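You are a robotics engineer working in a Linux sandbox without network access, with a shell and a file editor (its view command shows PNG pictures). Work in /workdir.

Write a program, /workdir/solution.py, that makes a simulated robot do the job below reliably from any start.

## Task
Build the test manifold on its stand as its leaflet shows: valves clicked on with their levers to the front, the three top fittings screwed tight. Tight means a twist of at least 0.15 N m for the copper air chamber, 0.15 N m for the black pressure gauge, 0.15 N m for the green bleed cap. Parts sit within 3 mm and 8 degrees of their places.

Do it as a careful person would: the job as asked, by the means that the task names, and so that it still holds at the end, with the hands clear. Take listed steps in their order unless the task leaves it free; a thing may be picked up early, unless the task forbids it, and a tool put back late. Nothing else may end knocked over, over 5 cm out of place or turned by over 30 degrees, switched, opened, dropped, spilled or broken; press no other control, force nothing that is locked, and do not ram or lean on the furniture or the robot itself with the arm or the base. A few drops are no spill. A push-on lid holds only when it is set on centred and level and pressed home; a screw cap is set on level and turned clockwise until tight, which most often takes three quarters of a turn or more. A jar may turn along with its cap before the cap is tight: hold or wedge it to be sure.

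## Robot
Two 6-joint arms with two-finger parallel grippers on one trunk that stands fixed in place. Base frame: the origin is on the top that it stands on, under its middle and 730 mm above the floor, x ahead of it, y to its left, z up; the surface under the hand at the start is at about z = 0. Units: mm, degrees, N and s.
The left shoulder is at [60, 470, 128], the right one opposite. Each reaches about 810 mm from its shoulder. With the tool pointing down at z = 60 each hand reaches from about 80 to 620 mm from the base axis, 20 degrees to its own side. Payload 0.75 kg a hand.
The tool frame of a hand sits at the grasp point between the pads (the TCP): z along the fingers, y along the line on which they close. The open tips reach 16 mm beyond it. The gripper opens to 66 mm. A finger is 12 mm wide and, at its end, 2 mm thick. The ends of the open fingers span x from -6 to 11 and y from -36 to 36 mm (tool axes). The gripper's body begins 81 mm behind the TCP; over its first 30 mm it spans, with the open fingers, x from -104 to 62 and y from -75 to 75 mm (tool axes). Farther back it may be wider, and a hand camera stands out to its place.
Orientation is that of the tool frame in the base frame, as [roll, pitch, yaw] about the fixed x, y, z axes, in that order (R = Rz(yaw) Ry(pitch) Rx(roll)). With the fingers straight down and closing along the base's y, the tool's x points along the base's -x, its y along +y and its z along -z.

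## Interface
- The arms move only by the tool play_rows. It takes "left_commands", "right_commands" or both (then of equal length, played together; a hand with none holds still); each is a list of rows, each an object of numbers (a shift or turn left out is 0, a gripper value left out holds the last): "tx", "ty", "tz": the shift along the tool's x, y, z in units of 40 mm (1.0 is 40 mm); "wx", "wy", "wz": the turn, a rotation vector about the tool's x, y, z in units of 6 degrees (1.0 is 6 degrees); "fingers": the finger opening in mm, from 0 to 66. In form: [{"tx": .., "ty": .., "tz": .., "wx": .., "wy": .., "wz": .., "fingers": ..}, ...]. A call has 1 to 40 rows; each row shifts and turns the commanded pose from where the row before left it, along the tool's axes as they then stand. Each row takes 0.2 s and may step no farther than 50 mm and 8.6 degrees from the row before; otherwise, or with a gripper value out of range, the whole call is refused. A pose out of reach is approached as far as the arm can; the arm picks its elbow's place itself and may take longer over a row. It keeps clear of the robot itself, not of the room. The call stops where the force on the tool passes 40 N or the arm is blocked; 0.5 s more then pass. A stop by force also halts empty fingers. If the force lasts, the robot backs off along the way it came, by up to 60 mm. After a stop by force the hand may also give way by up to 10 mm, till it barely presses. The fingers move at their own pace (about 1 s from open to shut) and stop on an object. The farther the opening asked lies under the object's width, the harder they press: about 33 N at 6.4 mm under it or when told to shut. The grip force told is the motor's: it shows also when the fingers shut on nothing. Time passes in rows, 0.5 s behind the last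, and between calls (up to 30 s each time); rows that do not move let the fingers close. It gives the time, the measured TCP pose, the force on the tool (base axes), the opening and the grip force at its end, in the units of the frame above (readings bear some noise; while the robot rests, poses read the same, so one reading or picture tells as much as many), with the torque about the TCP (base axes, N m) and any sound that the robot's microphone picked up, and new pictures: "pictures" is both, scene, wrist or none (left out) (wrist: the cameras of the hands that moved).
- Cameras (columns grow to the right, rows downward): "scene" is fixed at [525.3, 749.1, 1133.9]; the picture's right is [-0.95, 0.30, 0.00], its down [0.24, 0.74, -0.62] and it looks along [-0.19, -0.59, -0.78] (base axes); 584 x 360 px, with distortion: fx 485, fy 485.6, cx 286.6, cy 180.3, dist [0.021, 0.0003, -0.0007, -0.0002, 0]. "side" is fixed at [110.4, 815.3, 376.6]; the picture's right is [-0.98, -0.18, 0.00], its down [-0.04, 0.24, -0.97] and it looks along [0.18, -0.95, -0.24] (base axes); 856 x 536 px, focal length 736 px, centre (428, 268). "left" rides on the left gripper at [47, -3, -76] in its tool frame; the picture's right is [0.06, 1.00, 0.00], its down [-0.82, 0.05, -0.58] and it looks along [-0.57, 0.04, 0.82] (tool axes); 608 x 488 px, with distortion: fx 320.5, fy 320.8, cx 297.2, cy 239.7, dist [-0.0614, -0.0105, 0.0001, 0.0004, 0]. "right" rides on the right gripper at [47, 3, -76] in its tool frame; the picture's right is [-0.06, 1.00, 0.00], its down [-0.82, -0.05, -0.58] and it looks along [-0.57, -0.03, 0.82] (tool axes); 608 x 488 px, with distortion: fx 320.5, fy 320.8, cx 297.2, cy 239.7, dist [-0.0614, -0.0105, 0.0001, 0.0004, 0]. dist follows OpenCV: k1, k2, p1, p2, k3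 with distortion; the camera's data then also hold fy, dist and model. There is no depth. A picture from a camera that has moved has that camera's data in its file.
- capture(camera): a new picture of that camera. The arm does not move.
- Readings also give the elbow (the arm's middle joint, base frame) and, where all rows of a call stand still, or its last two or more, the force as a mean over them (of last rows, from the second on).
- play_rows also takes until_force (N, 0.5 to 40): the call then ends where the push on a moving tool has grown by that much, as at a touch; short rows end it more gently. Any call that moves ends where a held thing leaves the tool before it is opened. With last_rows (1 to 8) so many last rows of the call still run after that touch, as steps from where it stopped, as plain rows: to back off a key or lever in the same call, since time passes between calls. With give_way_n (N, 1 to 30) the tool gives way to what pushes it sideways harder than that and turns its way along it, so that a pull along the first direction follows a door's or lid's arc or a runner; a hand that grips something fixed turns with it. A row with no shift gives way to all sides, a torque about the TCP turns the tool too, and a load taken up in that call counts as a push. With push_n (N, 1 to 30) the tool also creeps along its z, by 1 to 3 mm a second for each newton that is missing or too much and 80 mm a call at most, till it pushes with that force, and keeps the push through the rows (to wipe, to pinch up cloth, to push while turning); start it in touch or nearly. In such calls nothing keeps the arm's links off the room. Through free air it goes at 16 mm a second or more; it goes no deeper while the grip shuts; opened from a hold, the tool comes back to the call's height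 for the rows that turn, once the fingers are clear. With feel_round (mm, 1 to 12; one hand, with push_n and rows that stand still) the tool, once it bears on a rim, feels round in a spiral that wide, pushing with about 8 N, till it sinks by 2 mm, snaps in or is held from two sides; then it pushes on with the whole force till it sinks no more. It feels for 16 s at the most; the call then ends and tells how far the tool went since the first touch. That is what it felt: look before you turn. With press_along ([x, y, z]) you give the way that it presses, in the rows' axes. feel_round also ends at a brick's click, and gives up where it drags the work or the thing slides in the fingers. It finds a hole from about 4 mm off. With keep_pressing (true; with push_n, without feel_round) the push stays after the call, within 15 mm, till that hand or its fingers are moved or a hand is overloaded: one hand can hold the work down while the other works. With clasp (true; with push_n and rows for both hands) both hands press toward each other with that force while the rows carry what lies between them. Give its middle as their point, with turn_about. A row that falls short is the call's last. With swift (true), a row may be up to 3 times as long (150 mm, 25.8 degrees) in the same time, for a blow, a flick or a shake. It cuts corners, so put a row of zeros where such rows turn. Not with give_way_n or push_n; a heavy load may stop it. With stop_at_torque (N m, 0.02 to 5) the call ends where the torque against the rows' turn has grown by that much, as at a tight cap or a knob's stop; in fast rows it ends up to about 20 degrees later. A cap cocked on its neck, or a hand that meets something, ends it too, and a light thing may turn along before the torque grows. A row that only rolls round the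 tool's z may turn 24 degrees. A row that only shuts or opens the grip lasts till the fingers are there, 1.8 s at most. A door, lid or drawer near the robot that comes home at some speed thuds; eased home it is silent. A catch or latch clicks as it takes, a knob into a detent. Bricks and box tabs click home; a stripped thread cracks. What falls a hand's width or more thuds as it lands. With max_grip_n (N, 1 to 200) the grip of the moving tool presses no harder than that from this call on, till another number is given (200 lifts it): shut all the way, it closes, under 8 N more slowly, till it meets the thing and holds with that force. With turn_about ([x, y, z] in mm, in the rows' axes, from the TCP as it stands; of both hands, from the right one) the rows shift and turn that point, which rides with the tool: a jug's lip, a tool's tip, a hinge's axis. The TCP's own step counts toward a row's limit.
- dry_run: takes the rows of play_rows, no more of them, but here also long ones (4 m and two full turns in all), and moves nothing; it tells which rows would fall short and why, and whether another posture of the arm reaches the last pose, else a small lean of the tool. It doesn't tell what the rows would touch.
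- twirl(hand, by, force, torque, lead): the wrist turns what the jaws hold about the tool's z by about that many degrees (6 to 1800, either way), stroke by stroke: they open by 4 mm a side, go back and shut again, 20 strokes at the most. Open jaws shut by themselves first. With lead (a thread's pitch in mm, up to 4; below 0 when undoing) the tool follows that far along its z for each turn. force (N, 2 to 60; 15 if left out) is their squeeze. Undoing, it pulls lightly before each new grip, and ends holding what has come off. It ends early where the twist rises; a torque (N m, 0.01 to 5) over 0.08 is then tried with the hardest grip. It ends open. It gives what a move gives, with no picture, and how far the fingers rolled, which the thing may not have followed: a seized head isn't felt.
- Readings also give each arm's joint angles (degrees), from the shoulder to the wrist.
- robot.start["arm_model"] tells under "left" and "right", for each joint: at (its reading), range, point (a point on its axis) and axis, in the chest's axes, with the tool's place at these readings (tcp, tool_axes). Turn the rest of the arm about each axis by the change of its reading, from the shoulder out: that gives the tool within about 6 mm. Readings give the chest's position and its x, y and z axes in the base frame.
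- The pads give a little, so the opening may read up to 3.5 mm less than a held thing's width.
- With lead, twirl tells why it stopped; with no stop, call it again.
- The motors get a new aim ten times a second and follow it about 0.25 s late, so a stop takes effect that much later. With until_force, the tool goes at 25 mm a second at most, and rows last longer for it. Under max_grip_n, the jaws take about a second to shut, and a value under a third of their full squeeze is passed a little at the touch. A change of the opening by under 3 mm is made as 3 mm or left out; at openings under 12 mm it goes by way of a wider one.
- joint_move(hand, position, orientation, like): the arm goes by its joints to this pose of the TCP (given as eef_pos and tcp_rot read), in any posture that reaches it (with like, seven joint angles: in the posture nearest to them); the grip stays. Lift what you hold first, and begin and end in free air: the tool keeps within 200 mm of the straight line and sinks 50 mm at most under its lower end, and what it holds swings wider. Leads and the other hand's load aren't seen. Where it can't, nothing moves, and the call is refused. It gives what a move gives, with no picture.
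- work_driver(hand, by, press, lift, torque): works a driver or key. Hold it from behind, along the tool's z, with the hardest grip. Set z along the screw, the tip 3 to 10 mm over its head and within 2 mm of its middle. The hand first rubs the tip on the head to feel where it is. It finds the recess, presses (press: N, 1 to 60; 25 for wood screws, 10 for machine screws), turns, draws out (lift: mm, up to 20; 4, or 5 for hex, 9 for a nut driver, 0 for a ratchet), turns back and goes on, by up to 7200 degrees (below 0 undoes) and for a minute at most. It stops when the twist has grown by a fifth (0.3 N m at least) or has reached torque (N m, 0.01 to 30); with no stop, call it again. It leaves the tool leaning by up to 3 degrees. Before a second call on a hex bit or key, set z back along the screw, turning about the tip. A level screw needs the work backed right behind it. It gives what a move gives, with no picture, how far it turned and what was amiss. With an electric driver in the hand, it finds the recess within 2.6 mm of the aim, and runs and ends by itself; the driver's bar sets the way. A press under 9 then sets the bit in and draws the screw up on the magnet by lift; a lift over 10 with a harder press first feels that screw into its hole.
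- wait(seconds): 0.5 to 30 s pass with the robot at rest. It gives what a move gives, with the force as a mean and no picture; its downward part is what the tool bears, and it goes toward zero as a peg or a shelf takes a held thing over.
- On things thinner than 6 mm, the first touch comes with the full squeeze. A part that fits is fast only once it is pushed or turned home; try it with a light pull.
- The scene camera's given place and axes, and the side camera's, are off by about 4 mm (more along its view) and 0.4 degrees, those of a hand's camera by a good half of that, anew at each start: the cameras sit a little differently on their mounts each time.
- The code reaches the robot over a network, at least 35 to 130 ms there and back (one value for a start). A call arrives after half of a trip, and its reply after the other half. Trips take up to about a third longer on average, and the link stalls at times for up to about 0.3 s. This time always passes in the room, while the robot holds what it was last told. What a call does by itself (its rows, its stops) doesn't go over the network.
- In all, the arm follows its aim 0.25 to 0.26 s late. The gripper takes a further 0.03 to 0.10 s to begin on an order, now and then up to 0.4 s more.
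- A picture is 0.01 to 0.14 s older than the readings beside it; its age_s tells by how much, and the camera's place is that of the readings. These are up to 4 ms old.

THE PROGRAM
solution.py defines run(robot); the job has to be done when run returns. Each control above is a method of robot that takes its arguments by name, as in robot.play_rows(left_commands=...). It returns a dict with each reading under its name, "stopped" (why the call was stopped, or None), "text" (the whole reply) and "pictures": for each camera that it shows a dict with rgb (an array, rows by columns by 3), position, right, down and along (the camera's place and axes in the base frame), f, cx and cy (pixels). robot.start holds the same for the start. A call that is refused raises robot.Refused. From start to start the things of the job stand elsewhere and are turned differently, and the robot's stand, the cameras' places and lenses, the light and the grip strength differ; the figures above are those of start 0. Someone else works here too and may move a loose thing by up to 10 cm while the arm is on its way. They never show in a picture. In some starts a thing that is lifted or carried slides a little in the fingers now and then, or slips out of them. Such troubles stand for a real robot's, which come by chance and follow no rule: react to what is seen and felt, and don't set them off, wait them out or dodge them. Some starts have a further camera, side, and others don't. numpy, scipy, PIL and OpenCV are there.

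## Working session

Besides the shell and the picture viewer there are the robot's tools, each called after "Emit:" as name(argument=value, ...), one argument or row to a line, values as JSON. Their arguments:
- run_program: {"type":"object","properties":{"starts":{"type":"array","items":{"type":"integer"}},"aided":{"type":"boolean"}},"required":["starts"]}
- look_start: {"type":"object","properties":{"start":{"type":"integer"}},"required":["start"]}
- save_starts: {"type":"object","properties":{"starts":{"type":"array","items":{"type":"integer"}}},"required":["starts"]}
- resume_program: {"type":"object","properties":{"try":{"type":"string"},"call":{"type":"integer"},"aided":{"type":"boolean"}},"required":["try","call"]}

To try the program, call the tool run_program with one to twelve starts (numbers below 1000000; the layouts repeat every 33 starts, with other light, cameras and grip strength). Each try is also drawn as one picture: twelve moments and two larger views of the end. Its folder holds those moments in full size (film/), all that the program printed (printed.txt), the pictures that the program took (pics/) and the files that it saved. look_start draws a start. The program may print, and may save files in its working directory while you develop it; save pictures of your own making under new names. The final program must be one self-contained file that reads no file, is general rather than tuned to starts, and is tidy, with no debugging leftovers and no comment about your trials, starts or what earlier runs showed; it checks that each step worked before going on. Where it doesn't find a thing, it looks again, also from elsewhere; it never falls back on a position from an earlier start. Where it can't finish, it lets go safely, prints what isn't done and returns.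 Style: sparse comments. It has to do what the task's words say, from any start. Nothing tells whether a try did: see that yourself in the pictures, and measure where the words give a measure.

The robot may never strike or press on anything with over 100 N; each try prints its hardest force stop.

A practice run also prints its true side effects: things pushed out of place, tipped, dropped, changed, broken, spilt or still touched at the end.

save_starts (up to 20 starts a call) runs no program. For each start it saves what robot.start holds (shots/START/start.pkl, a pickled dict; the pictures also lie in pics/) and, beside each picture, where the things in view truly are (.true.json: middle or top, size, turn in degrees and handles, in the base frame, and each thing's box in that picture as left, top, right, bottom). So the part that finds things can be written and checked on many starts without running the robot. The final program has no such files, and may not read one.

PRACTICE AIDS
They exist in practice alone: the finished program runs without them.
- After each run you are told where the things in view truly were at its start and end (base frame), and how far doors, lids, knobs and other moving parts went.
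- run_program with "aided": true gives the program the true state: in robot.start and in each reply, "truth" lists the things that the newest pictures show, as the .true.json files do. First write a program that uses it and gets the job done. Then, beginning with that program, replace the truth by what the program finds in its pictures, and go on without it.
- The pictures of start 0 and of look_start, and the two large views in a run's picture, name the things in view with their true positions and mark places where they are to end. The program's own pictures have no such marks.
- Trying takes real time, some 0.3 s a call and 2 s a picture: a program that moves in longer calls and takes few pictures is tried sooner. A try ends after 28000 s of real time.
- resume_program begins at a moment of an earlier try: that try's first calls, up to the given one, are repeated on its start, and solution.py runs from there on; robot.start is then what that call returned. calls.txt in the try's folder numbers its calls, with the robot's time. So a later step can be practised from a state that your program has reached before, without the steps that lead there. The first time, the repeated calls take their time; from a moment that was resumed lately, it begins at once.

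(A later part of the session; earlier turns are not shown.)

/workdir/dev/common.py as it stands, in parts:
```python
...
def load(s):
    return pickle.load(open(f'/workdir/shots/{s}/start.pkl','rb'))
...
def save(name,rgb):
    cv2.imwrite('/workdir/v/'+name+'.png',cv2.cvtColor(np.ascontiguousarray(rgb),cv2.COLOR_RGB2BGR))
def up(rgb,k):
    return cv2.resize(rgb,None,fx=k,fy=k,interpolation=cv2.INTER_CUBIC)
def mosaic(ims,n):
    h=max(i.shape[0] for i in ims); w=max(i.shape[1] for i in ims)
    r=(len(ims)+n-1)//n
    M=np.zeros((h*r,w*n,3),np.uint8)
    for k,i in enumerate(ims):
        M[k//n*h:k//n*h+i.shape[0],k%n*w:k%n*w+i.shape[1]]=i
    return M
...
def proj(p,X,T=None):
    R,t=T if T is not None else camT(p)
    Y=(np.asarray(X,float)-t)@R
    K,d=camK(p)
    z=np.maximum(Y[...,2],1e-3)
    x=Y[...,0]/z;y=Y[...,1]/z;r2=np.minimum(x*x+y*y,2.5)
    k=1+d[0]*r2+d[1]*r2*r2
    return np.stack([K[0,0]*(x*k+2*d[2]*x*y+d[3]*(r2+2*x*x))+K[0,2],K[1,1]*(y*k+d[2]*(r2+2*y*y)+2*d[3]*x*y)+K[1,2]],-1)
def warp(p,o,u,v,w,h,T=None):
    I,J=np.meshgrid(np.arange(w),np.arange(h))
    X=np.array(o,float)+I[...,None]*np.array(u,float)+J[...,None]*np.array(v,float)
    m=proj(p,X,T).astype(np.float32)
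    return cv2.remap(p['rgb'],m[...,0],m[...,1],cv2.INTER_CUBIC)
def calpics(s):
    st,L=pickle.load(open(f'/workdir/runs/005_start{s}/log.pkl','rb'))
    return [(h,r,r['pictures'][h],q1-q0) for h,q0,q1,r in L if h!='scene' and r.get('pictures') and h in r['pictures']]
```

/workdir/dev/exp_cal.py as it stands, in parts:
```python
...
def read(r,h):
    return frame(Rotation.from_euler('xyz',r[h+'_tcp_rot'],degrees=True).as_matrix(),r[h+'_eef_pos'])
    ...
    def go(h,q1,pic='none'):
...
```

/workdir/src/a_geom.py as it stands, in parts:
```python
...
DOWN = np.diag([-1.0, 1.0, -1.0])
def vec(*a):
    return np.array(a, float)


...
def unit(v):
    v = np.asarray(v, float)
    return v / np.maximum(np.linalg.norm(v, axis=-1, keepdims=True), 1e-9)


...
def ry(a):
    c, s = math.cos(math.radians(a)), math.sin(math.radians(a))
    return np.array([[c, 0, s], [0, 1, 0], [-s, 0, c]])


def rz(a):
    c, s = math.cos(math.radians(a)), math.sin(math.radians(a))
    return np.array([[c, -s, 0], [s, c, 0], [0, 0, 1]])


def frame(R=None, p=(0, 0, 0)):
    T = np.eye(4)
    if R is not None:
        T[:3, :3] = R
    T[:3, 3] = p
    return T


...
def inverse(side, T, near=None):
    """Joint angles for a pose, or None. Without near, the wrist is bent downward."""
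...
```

View /workdir/v/a.png

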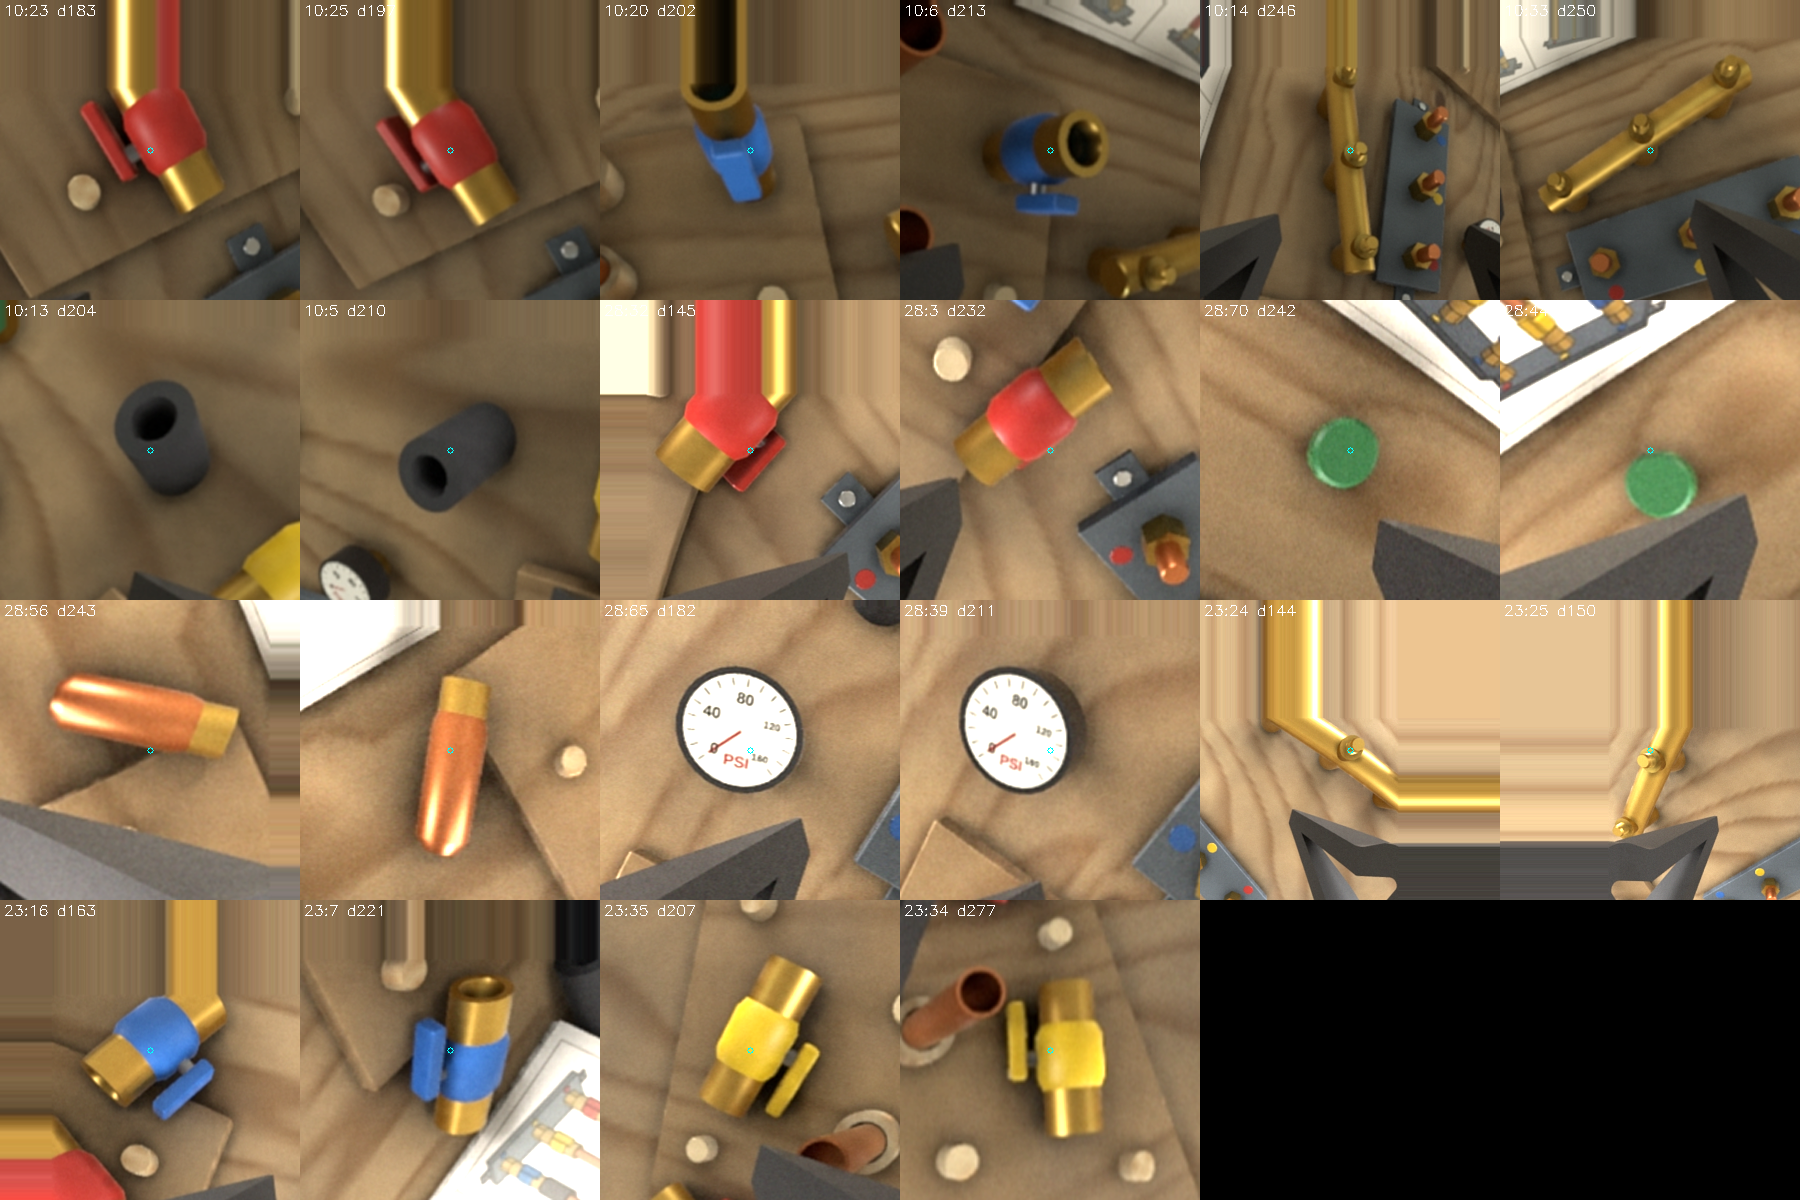

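```bash
cd /workdir/dev; python3 -c "
from common import *
ims=[]
for s in (10,23,28):
  P=calpics(s)
  for hh in ('left','right'):
    o=[];H=np.zeros((300,300))
    for h,r,p,_ in P:
        if h!=hh: continue
        X=np.array([[x,y,0] for x in range(430,520,10) for y in range(-240,-180,10)]) if s!=28 else np.array([[x,y,0] for x in range(180,230,10) for y in range(-100,0,10)])
        u=proj(p,X).astype(int);ok=(u[:,0]>0)&(u[:,0]<608)&(u[:,1]>0)&(u[:,1]<160)
        if ok.sum()>20: o.append(np.median(p['rgb'][u[ok,1],u[ok,0]],0))
        g=np.log(cv2.GaussianBlur(p['rgb'].astype(np.float32),(0,0),1)+4)
        H+=np.histogram2d((g[...,2]-g[...,1]).ravel(),(g[...,0]-g[...,1]).ravel(),300,[[-2,1.3],[-1.5,1.8]])[0]
    print(s,hh,np.array(o).astype(int).tolist()[:9])
    im=cv2.applyColorMap((np.log1p(H)/np.log1p(H.max())*255).astype(np.uint8),cv2.COLORMAP_INFERNO)[...,::-1];ims.append(up(im,2))
save('a',mosaic(ims,3))
"
```

```text
10 left [[102, 84, 57], [83, 65, 42], [101, 84, 58], [103, 83, 57], [97, 80, 55], [96, 80, 56], [80, 66, 44], [95, 76, 52], [102, 84, 58]]
10 right [[105, 83, 56], [108, 85, 57], [86, 67, 45], [116, 92, 63], [108, 85, 58], [93, 73, 49], [89, 69, 45], [87, 66, 42], [98, 77, 51]]
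23 left [[151, 120, 85], [134, 108, 77], [129, 105, 75], [153, 124, 89], [125, 103, 75], [135, 111, 80], [137, 113, 82], [163, 134, 97], [137, 111, 80]]
23 right [[121, 100, 71], [142, 117, 83], [132, 107, 76], [129, 105, 73], [132, 108, 76], [127, 103, 72], [133, 110, 77], [127, 103, 72], [125, 101, 72]]
28 left [[113, 91, 65], [138, 112, 82], [138, 112, 81], [130, 105, 76], [137, 110, 79], [151, 123, 89], [148, 122, 87], [123, 101, 73], [133, 107, 77]]
28 right [[141, 115, 83], [158, 128, 94], [151, 123, 89], [168, 136, 100], [149, 121, 87], [168, 138, 103], [139, 111, 81], [150, 120, 87], [151, 124, 90]]
```

View /workdir/v/a.png

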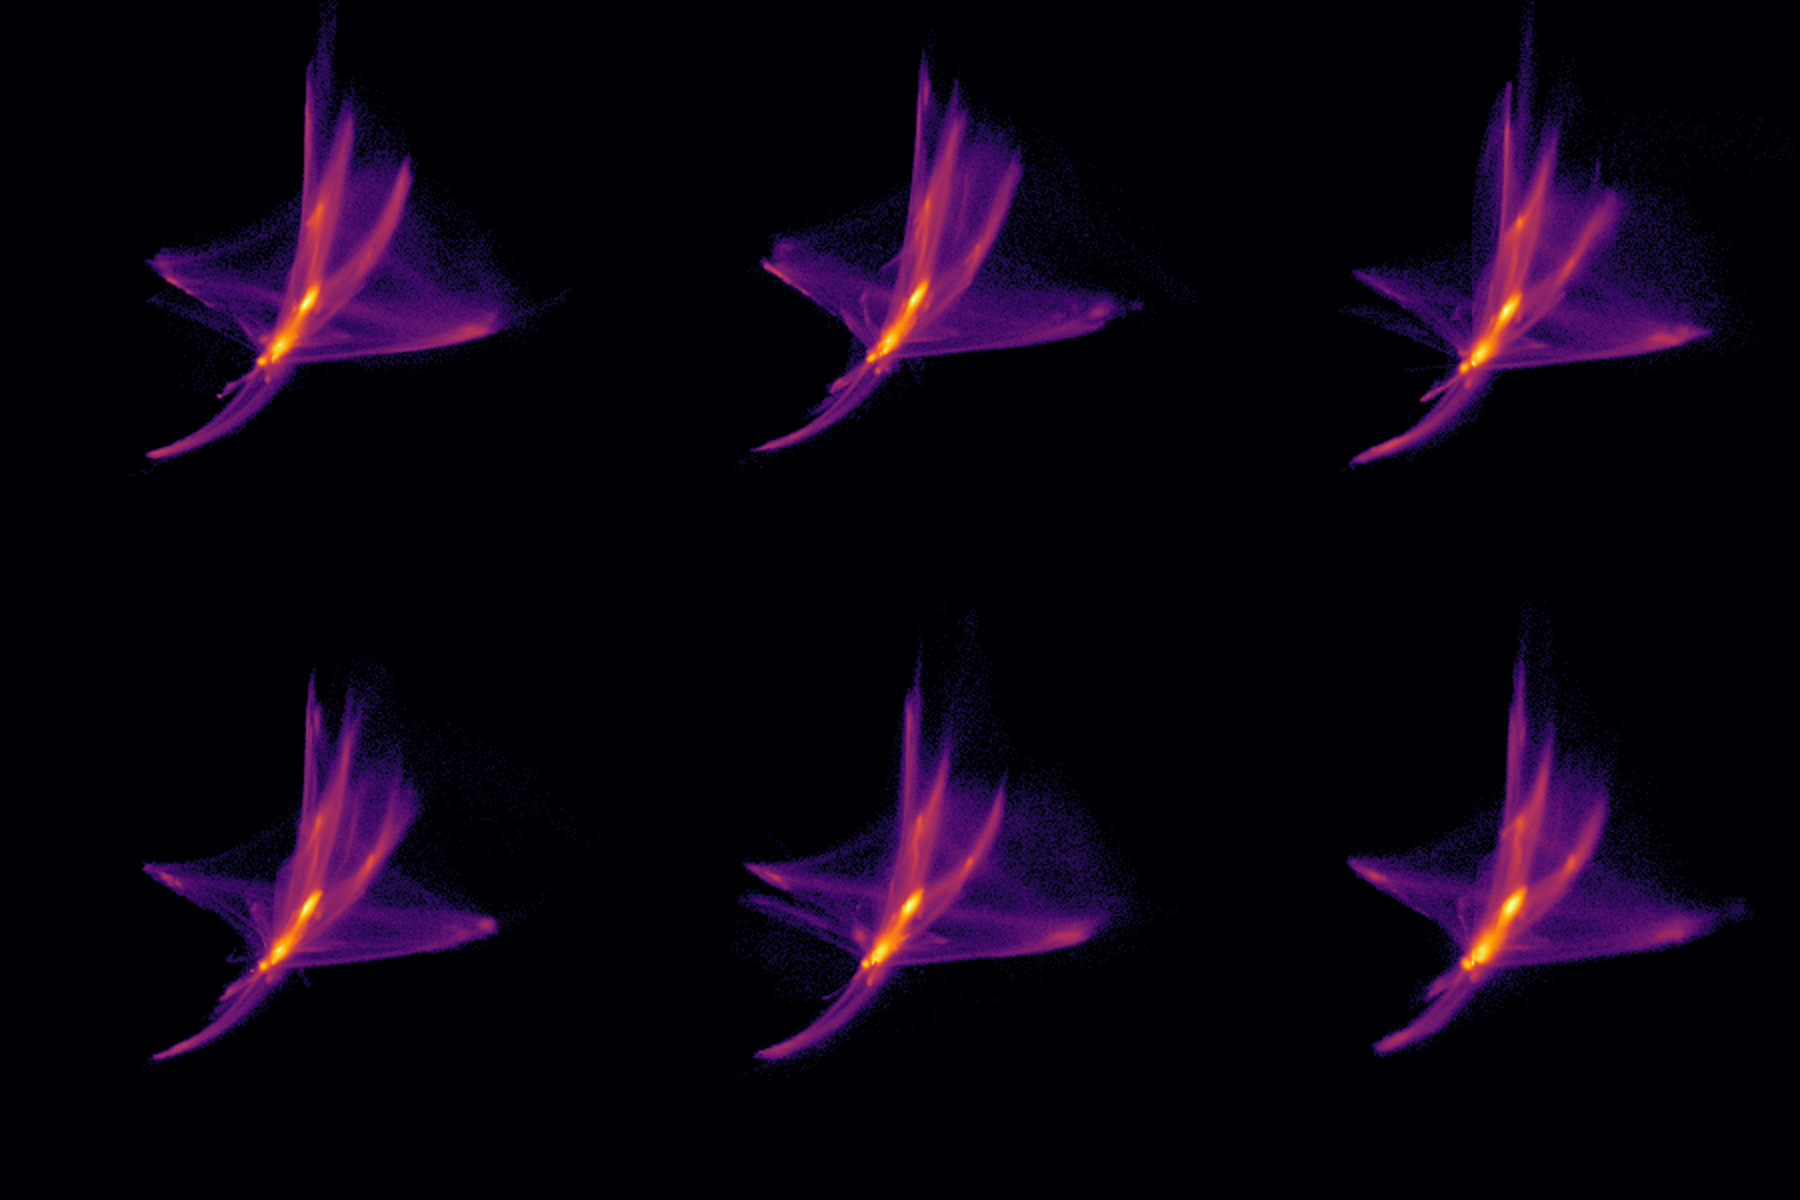

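```bash
cd /workdir; python3 - <<'E'
s=open('dev/exp_cal.py').read()
head=s[:s.index("    park={h")]
open('dev/exp_head.py','w').write(head)
open('dev/exp_fing.py','w').write(head+'''
    def look(c,aim,up):
        z=unit(vec(*aim)-c);x=unit(vec(*up)-z*np.dot(up,z));R=np.c_[x,np.cross(z,x),z]@ry(35)
        return frame(R,c-R@vec(47,0,-76))
    go('left',inverse('left',frame(DOWN,(300,330,280))))
    go('right',inverse('right',frame(DOWN,(300,-130,200))))
    for g in (66,50,30,15,0):
        r=robot.play_rows(left_commands=[dict(fingers=g)],right_commands=[dict(fingers=g)],pictures='wrist');log.append(('both',g,None,r))
    r=robot.play_rows(right_commands=[dict(fingers=30)],pictures='none')
    T=look(vec(300,170,300),(300,-130,290),(0,0,-1));print(inverse('left',T))
    go('left',inverse('left',T),'wrist')
    for a in (45,90,180):
        go('right',inverse('right',frame(rz(a)@DOWN,(300,-130,200))));log.append(('left',None,None,robot.capture(camera='left')))
    pickle.dump((robot.start,log),open('log.pkl','wb'))
''')
E
cat src/a_geom.py dev/exp_fing.py > solution.py
```

```text
(no output)
```

Emit:
run_program(
  starts=[23],
)

```text
start 23: the program ran to its end; ended at 24 s after 21 calls; force stops 0; side effects: none; picture: runs/006_start23/film.png
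truly, at the start (base frame, mm): copper pipe middle [432.0, 207.0, 62.0], turned -105.0 degrees; copper pipe middle [378.0, 221.0, 62.0], turned -105.0 degrees; copper pipe middle [324.0, 235.0, 62.0], turned -105.0 degrees; foam pipe sleeve middle [521.0, 213.0, 16.0], turned -95.0 degrees; foam pipe sleeve middle [430.0, 298.0, 16.0], turned -17.0 degrees; brass header middle [149.0, -86.0, 32.0], turned 109.0 degrees; red shut-off valve middle [378.0, 157.0, 26.0], turned 134.0 degrees; yellow shut-off valve middle [278.0, 189.0, 26.0], turned 58.0 degrees; blue shut-off valve middle [459.0, 123.0, 20.0], turned -67.0 degrees; copper air chamber middle [281.0, -336.0, 26.0], turned -37.0 degrees; black pressure gauge middle [185.0, -298.0, 19.0], turned -166.0 degrees; green bleed cap middle [344.0, -444.0, 26.0], turned 69.0 degrees; pipe peg board middle [311.0, 197.0, 15.0], turned -105.0 degrees; blue touch-up pot middle [355.0, 375.0, 24.0], turned -90.0 degrees; red key box middle [260.0, 375.0, 15.0], turned -87.0 degrees; owners label middle [470.0, 385.0, 75.0], turned -90.0 degrees
truly, at the end (base frame, mm): copper pipe middle [432.0, 207.0, 62.0], turned -105.0 degrees; copper pipe middle [378.0, 221.0, 62.0], turned -105.0 degrees; copper pipe middle [324.0, 235.0, 62.0], turned -105.0 degrees; foam pipe sleeve middle [521.0, 213.0, 16.0], turned -95.0 degrees; foam pipe sleeve middle [430.0, 298.0, 16.0], turned -17.0 degrees; brass header middle [149.0, -86.0, 32.0], turned 109.0 degrees; red shut-off valve middle [378.0, 157.0, 26.0], turned 134.0 degrees; yellow shut-off valve middle [278.0, 189.0, 26.0], turned 58.0 degrees; blue shut-off valve middle [459.0, 123.0, 20.0], turned -67.0 degrees; copper air chamber middle [281.0, -336.0, 26.0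], turned -37.0 degrees; black pressure gauge middle [185.0, -298.0, 19.0], turned -166.0 degrees; green bleed cap middle [344.0, -444.0, 26.0], turned 69.0 degrees; fittings peg board middle [340.0, -368.0, 11.0], turned -110.0 degrees; pipe peg board middle [311.0, 197.0, 15.0], turned -105.0 degrees; leaflet middle [627.0, -15.0, 133.0], turned -87.0 degrees; blue touch-up pot middle [355.0, 375.0, 24.0], turned -90.0 degrees
[-43.68598217  -5.10550463  98.96177669 -45.8122691   53.7422244
  63.47703571]
```

```bash
cd /workdir/dev; python3 -c "
from common import *
st,L=pickle.load(open(sorted(glob.glob('../runs/*/log.pkl'))[-1],'rb'))
ims=[]
for h,g,_,r in L:
    if h=='both' and g in(66,30,0): ims.append((255*(r['pictures']['left']['rgb']/255)**.6).astype(np.uint8)); print(g,r['left_finger_gap'])
for h,g,_,r in L:
    if h=='left' and r.get('pictures'): ims.append((255*(r['pictures']['left']['rgb']/255)**.6).astype(np.uint8));print(list(r)[:6])
del ims[4]
save('a',mosaic(ims,3))
"
```

```text
66 66.0
30 29.9
0 0.0
['stopped', 'text', 'time', 'left_eef_pos', 'left_tcp_rot', 'left_ft_force']
['stopped', 'text', 'taken', 'pictures']
['stopped', 'text', 'taken', 'pictures']
['stopped', 'text', 'taken', 'pictures']
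```

View /workdir/v/a.png

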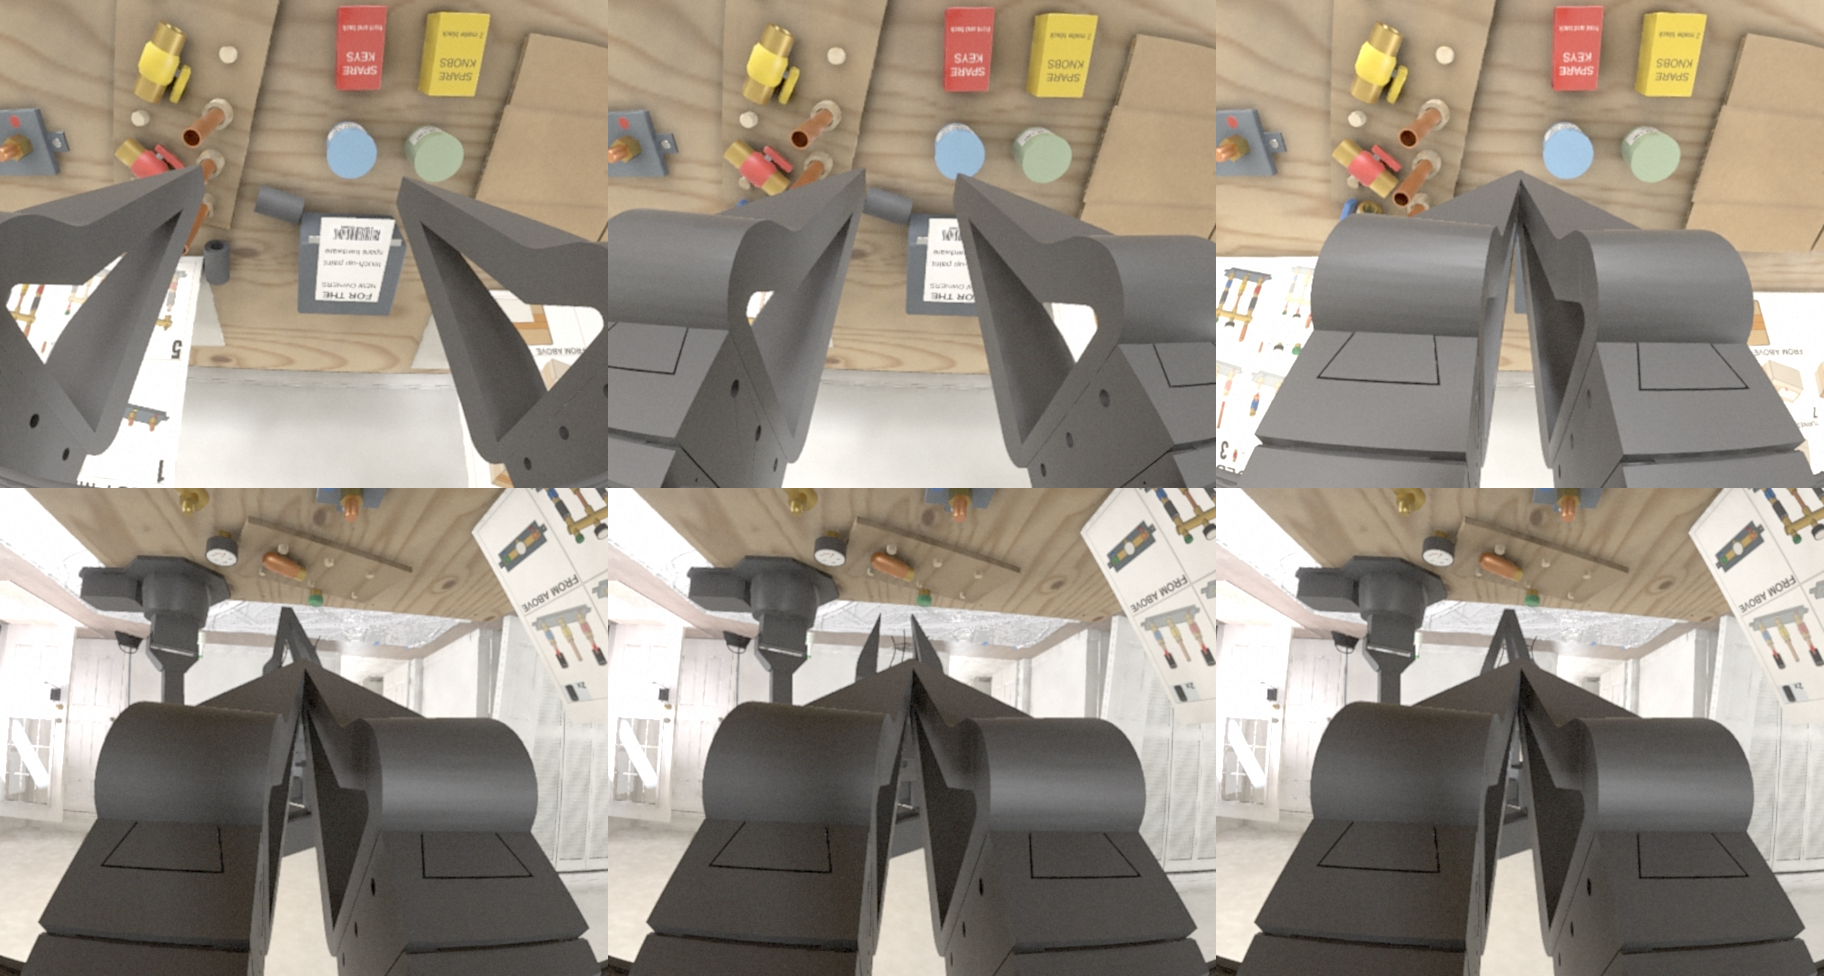

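```bash
cd /workdir; python3 - <<'E'
s=open('dev/exp_fing.py').read()
s=s.replace("right_commands=[dict(fingers=30)],pictures='none')","right_commands=[dict(fingers=30)],left_commands=[dict(fingers=66)],pictures='none')")
s=s.replace("T=look(vec(300,170,300),(300,-130,290),(0,0,-1));print(inverse('left',T))","T=look(vec(300,160,290),(300,-130,330),(0,0,-1))")
s=s.replace("for a in (45,90,180):","for a in (90,-90):")
open('dev/exp_fing.py','w').write(s)
E
cat src/a_geom.py dev/exp_fing.py > solution.py
```

```text
(no output)
```

Emit:
run_program(
  starts=[23],
)

```text
start 23: the program ran to its end; ended at 25 s after 18 calls; force stops 0; side effects: none; picture: runs/007_start23/film.png
truly, at the start (base frame, mm): copper pipe middle [432.0, 207.0, 62.0], turned -105.0 degrees; copper pipe middle [378.0, 221.0, 62.0], turned -105.0 degrees; copper pipe middle [324.0, 235.0, 62.0], turned -105.0 degrees; foam pipe sleeve middle [521.0, 213.0, 16.0], turned -95.0 degrees; foam pipe sleeve middle [430.0, 298.0, 16.0], turned -17.0 degrees; brass header middle [149.0, -86.0, 32.0], turned 109.0 degrees; red shut-off valve middle [378.0, 157.0, 26.0], turned 134.0 degrees; yellow shut-off valve middle [278.0, 189.0, 26.0], turned 58.0 degrees; blue shut-off valve middle [459.0, 123.0, 20.0], turned -67.0 degrees; copper air chamber middle [281.0, -336.0, 26.0], turned -37.0 degrees; black pressure gauge middle [185.0, -298.0, 19.0], turned -166.0 degrees; green bleed cap middle [344.0, -444.0, 26.0], turned 69.0 degrees; pipe peg board middle [311.0, 197.0, 15.0], turned -105.0 degrees; blue touch-up pot middle [355.0, 375.0, 24.0], turned -90.0 degrees; red key box middle [260.0, 375.0, 15.0], turned -87.0 degrees; owners label middle [470.0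, 385.0, 75.0], turned -90.0 degrees
truly, at the end (base frame, mm): copper pipe middle [432.0, 207.0, 62.0], turned -105.0 degrees; copper pipe middle [378.0, 221.0, 62.0], turned -105.0 degrees; copper pipe middle [324.0, 235.0, 62.0], turned -105.0 degrees; foam pipe sleeve middle [521.0, 213.0, 16.0], turned -95.0 degrees; foam pipe sleeve middle [430.0, 298.0, 16.0], turned -17.0 degrees; brass header middle [149.0, -86.0, 32.0], turned 109.0 degrees; red shut-off valve middle [378.0, 157.0, 26.0], turned 134.0 degrees; yellow shut-off valve middle [278.0, 189.0, 26.0], turned 58.0 degrees; blue shut-off valve middle [459.0, 123.0, 20.0], turned -67.0 degrees; copper air chamber middle [281.0, -336.0, 26.0], turned -37.0 degrees; black pressure gauge middle [185.0, -298.0, 19.0], turned -166.0 degrees; green bleed cap middle [344.0, -444.0, 26.0], turned 69.0 degrees; fittings peg board middle [340.0, -368.0, 11.0], turned -110.0 degrees; pipe peg board middle [311.0, 197.0, 15.0], turned -105.0 degrees; leaflet middle [627.0, -15.0, 133.0], turned -87.0 degrees; blue touch-up pot middle [355.0, 375.0, 24.0], turned -90.0 degrees
```

```bash
cd /workdir/dev; python3 -c "
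import sys; sys.path.insert(0,'../src')
from common import *
from a_geom import *
st,L=pickle.load(open(sorted(glob.glob('../runs/*/log.pkl'))[-1],'rb'))
ims=[]
for h,g,_,r in L:
    if 'right_eef_pos' in r: T=frame(Rot.from_euler('xyz',r['right_tcp_rot'],degrees=True).as_matrix(),r['right_eef_pos'])
    if h=='left' and r.get('pictures'):
        p=r['pictures']['left']
        u=T[:3,0] if not ims else T[:3,1]
        im=warp(p,T[:3,3]-u*130-T[:3,2]*250,u/3,T[:3,2]/3,780,870)
        im=(255*(im/255)**.55).astype(np.uint8)
        for k in range(-120,130,20): cv2.line(im,(390+3*k,0),(390+3*k,870),(0,160,255) if k else (255,0,0),1);cv2.putText(im,str(k),(390+3*k,865),0,.4,(255,0,0))
        for k in range(-240,40,20): cv2.line(im,(0,750+3*k),(780,750+3*k),(0,160,255) if k else (255,0,0),1);cv2.putText(im,str(k),(2,750+3*k),0,.4,(255,0,0))
        ims.append(im)
save('a',mosaic(ims[:2],2))
"
```

```text
(no output)
```

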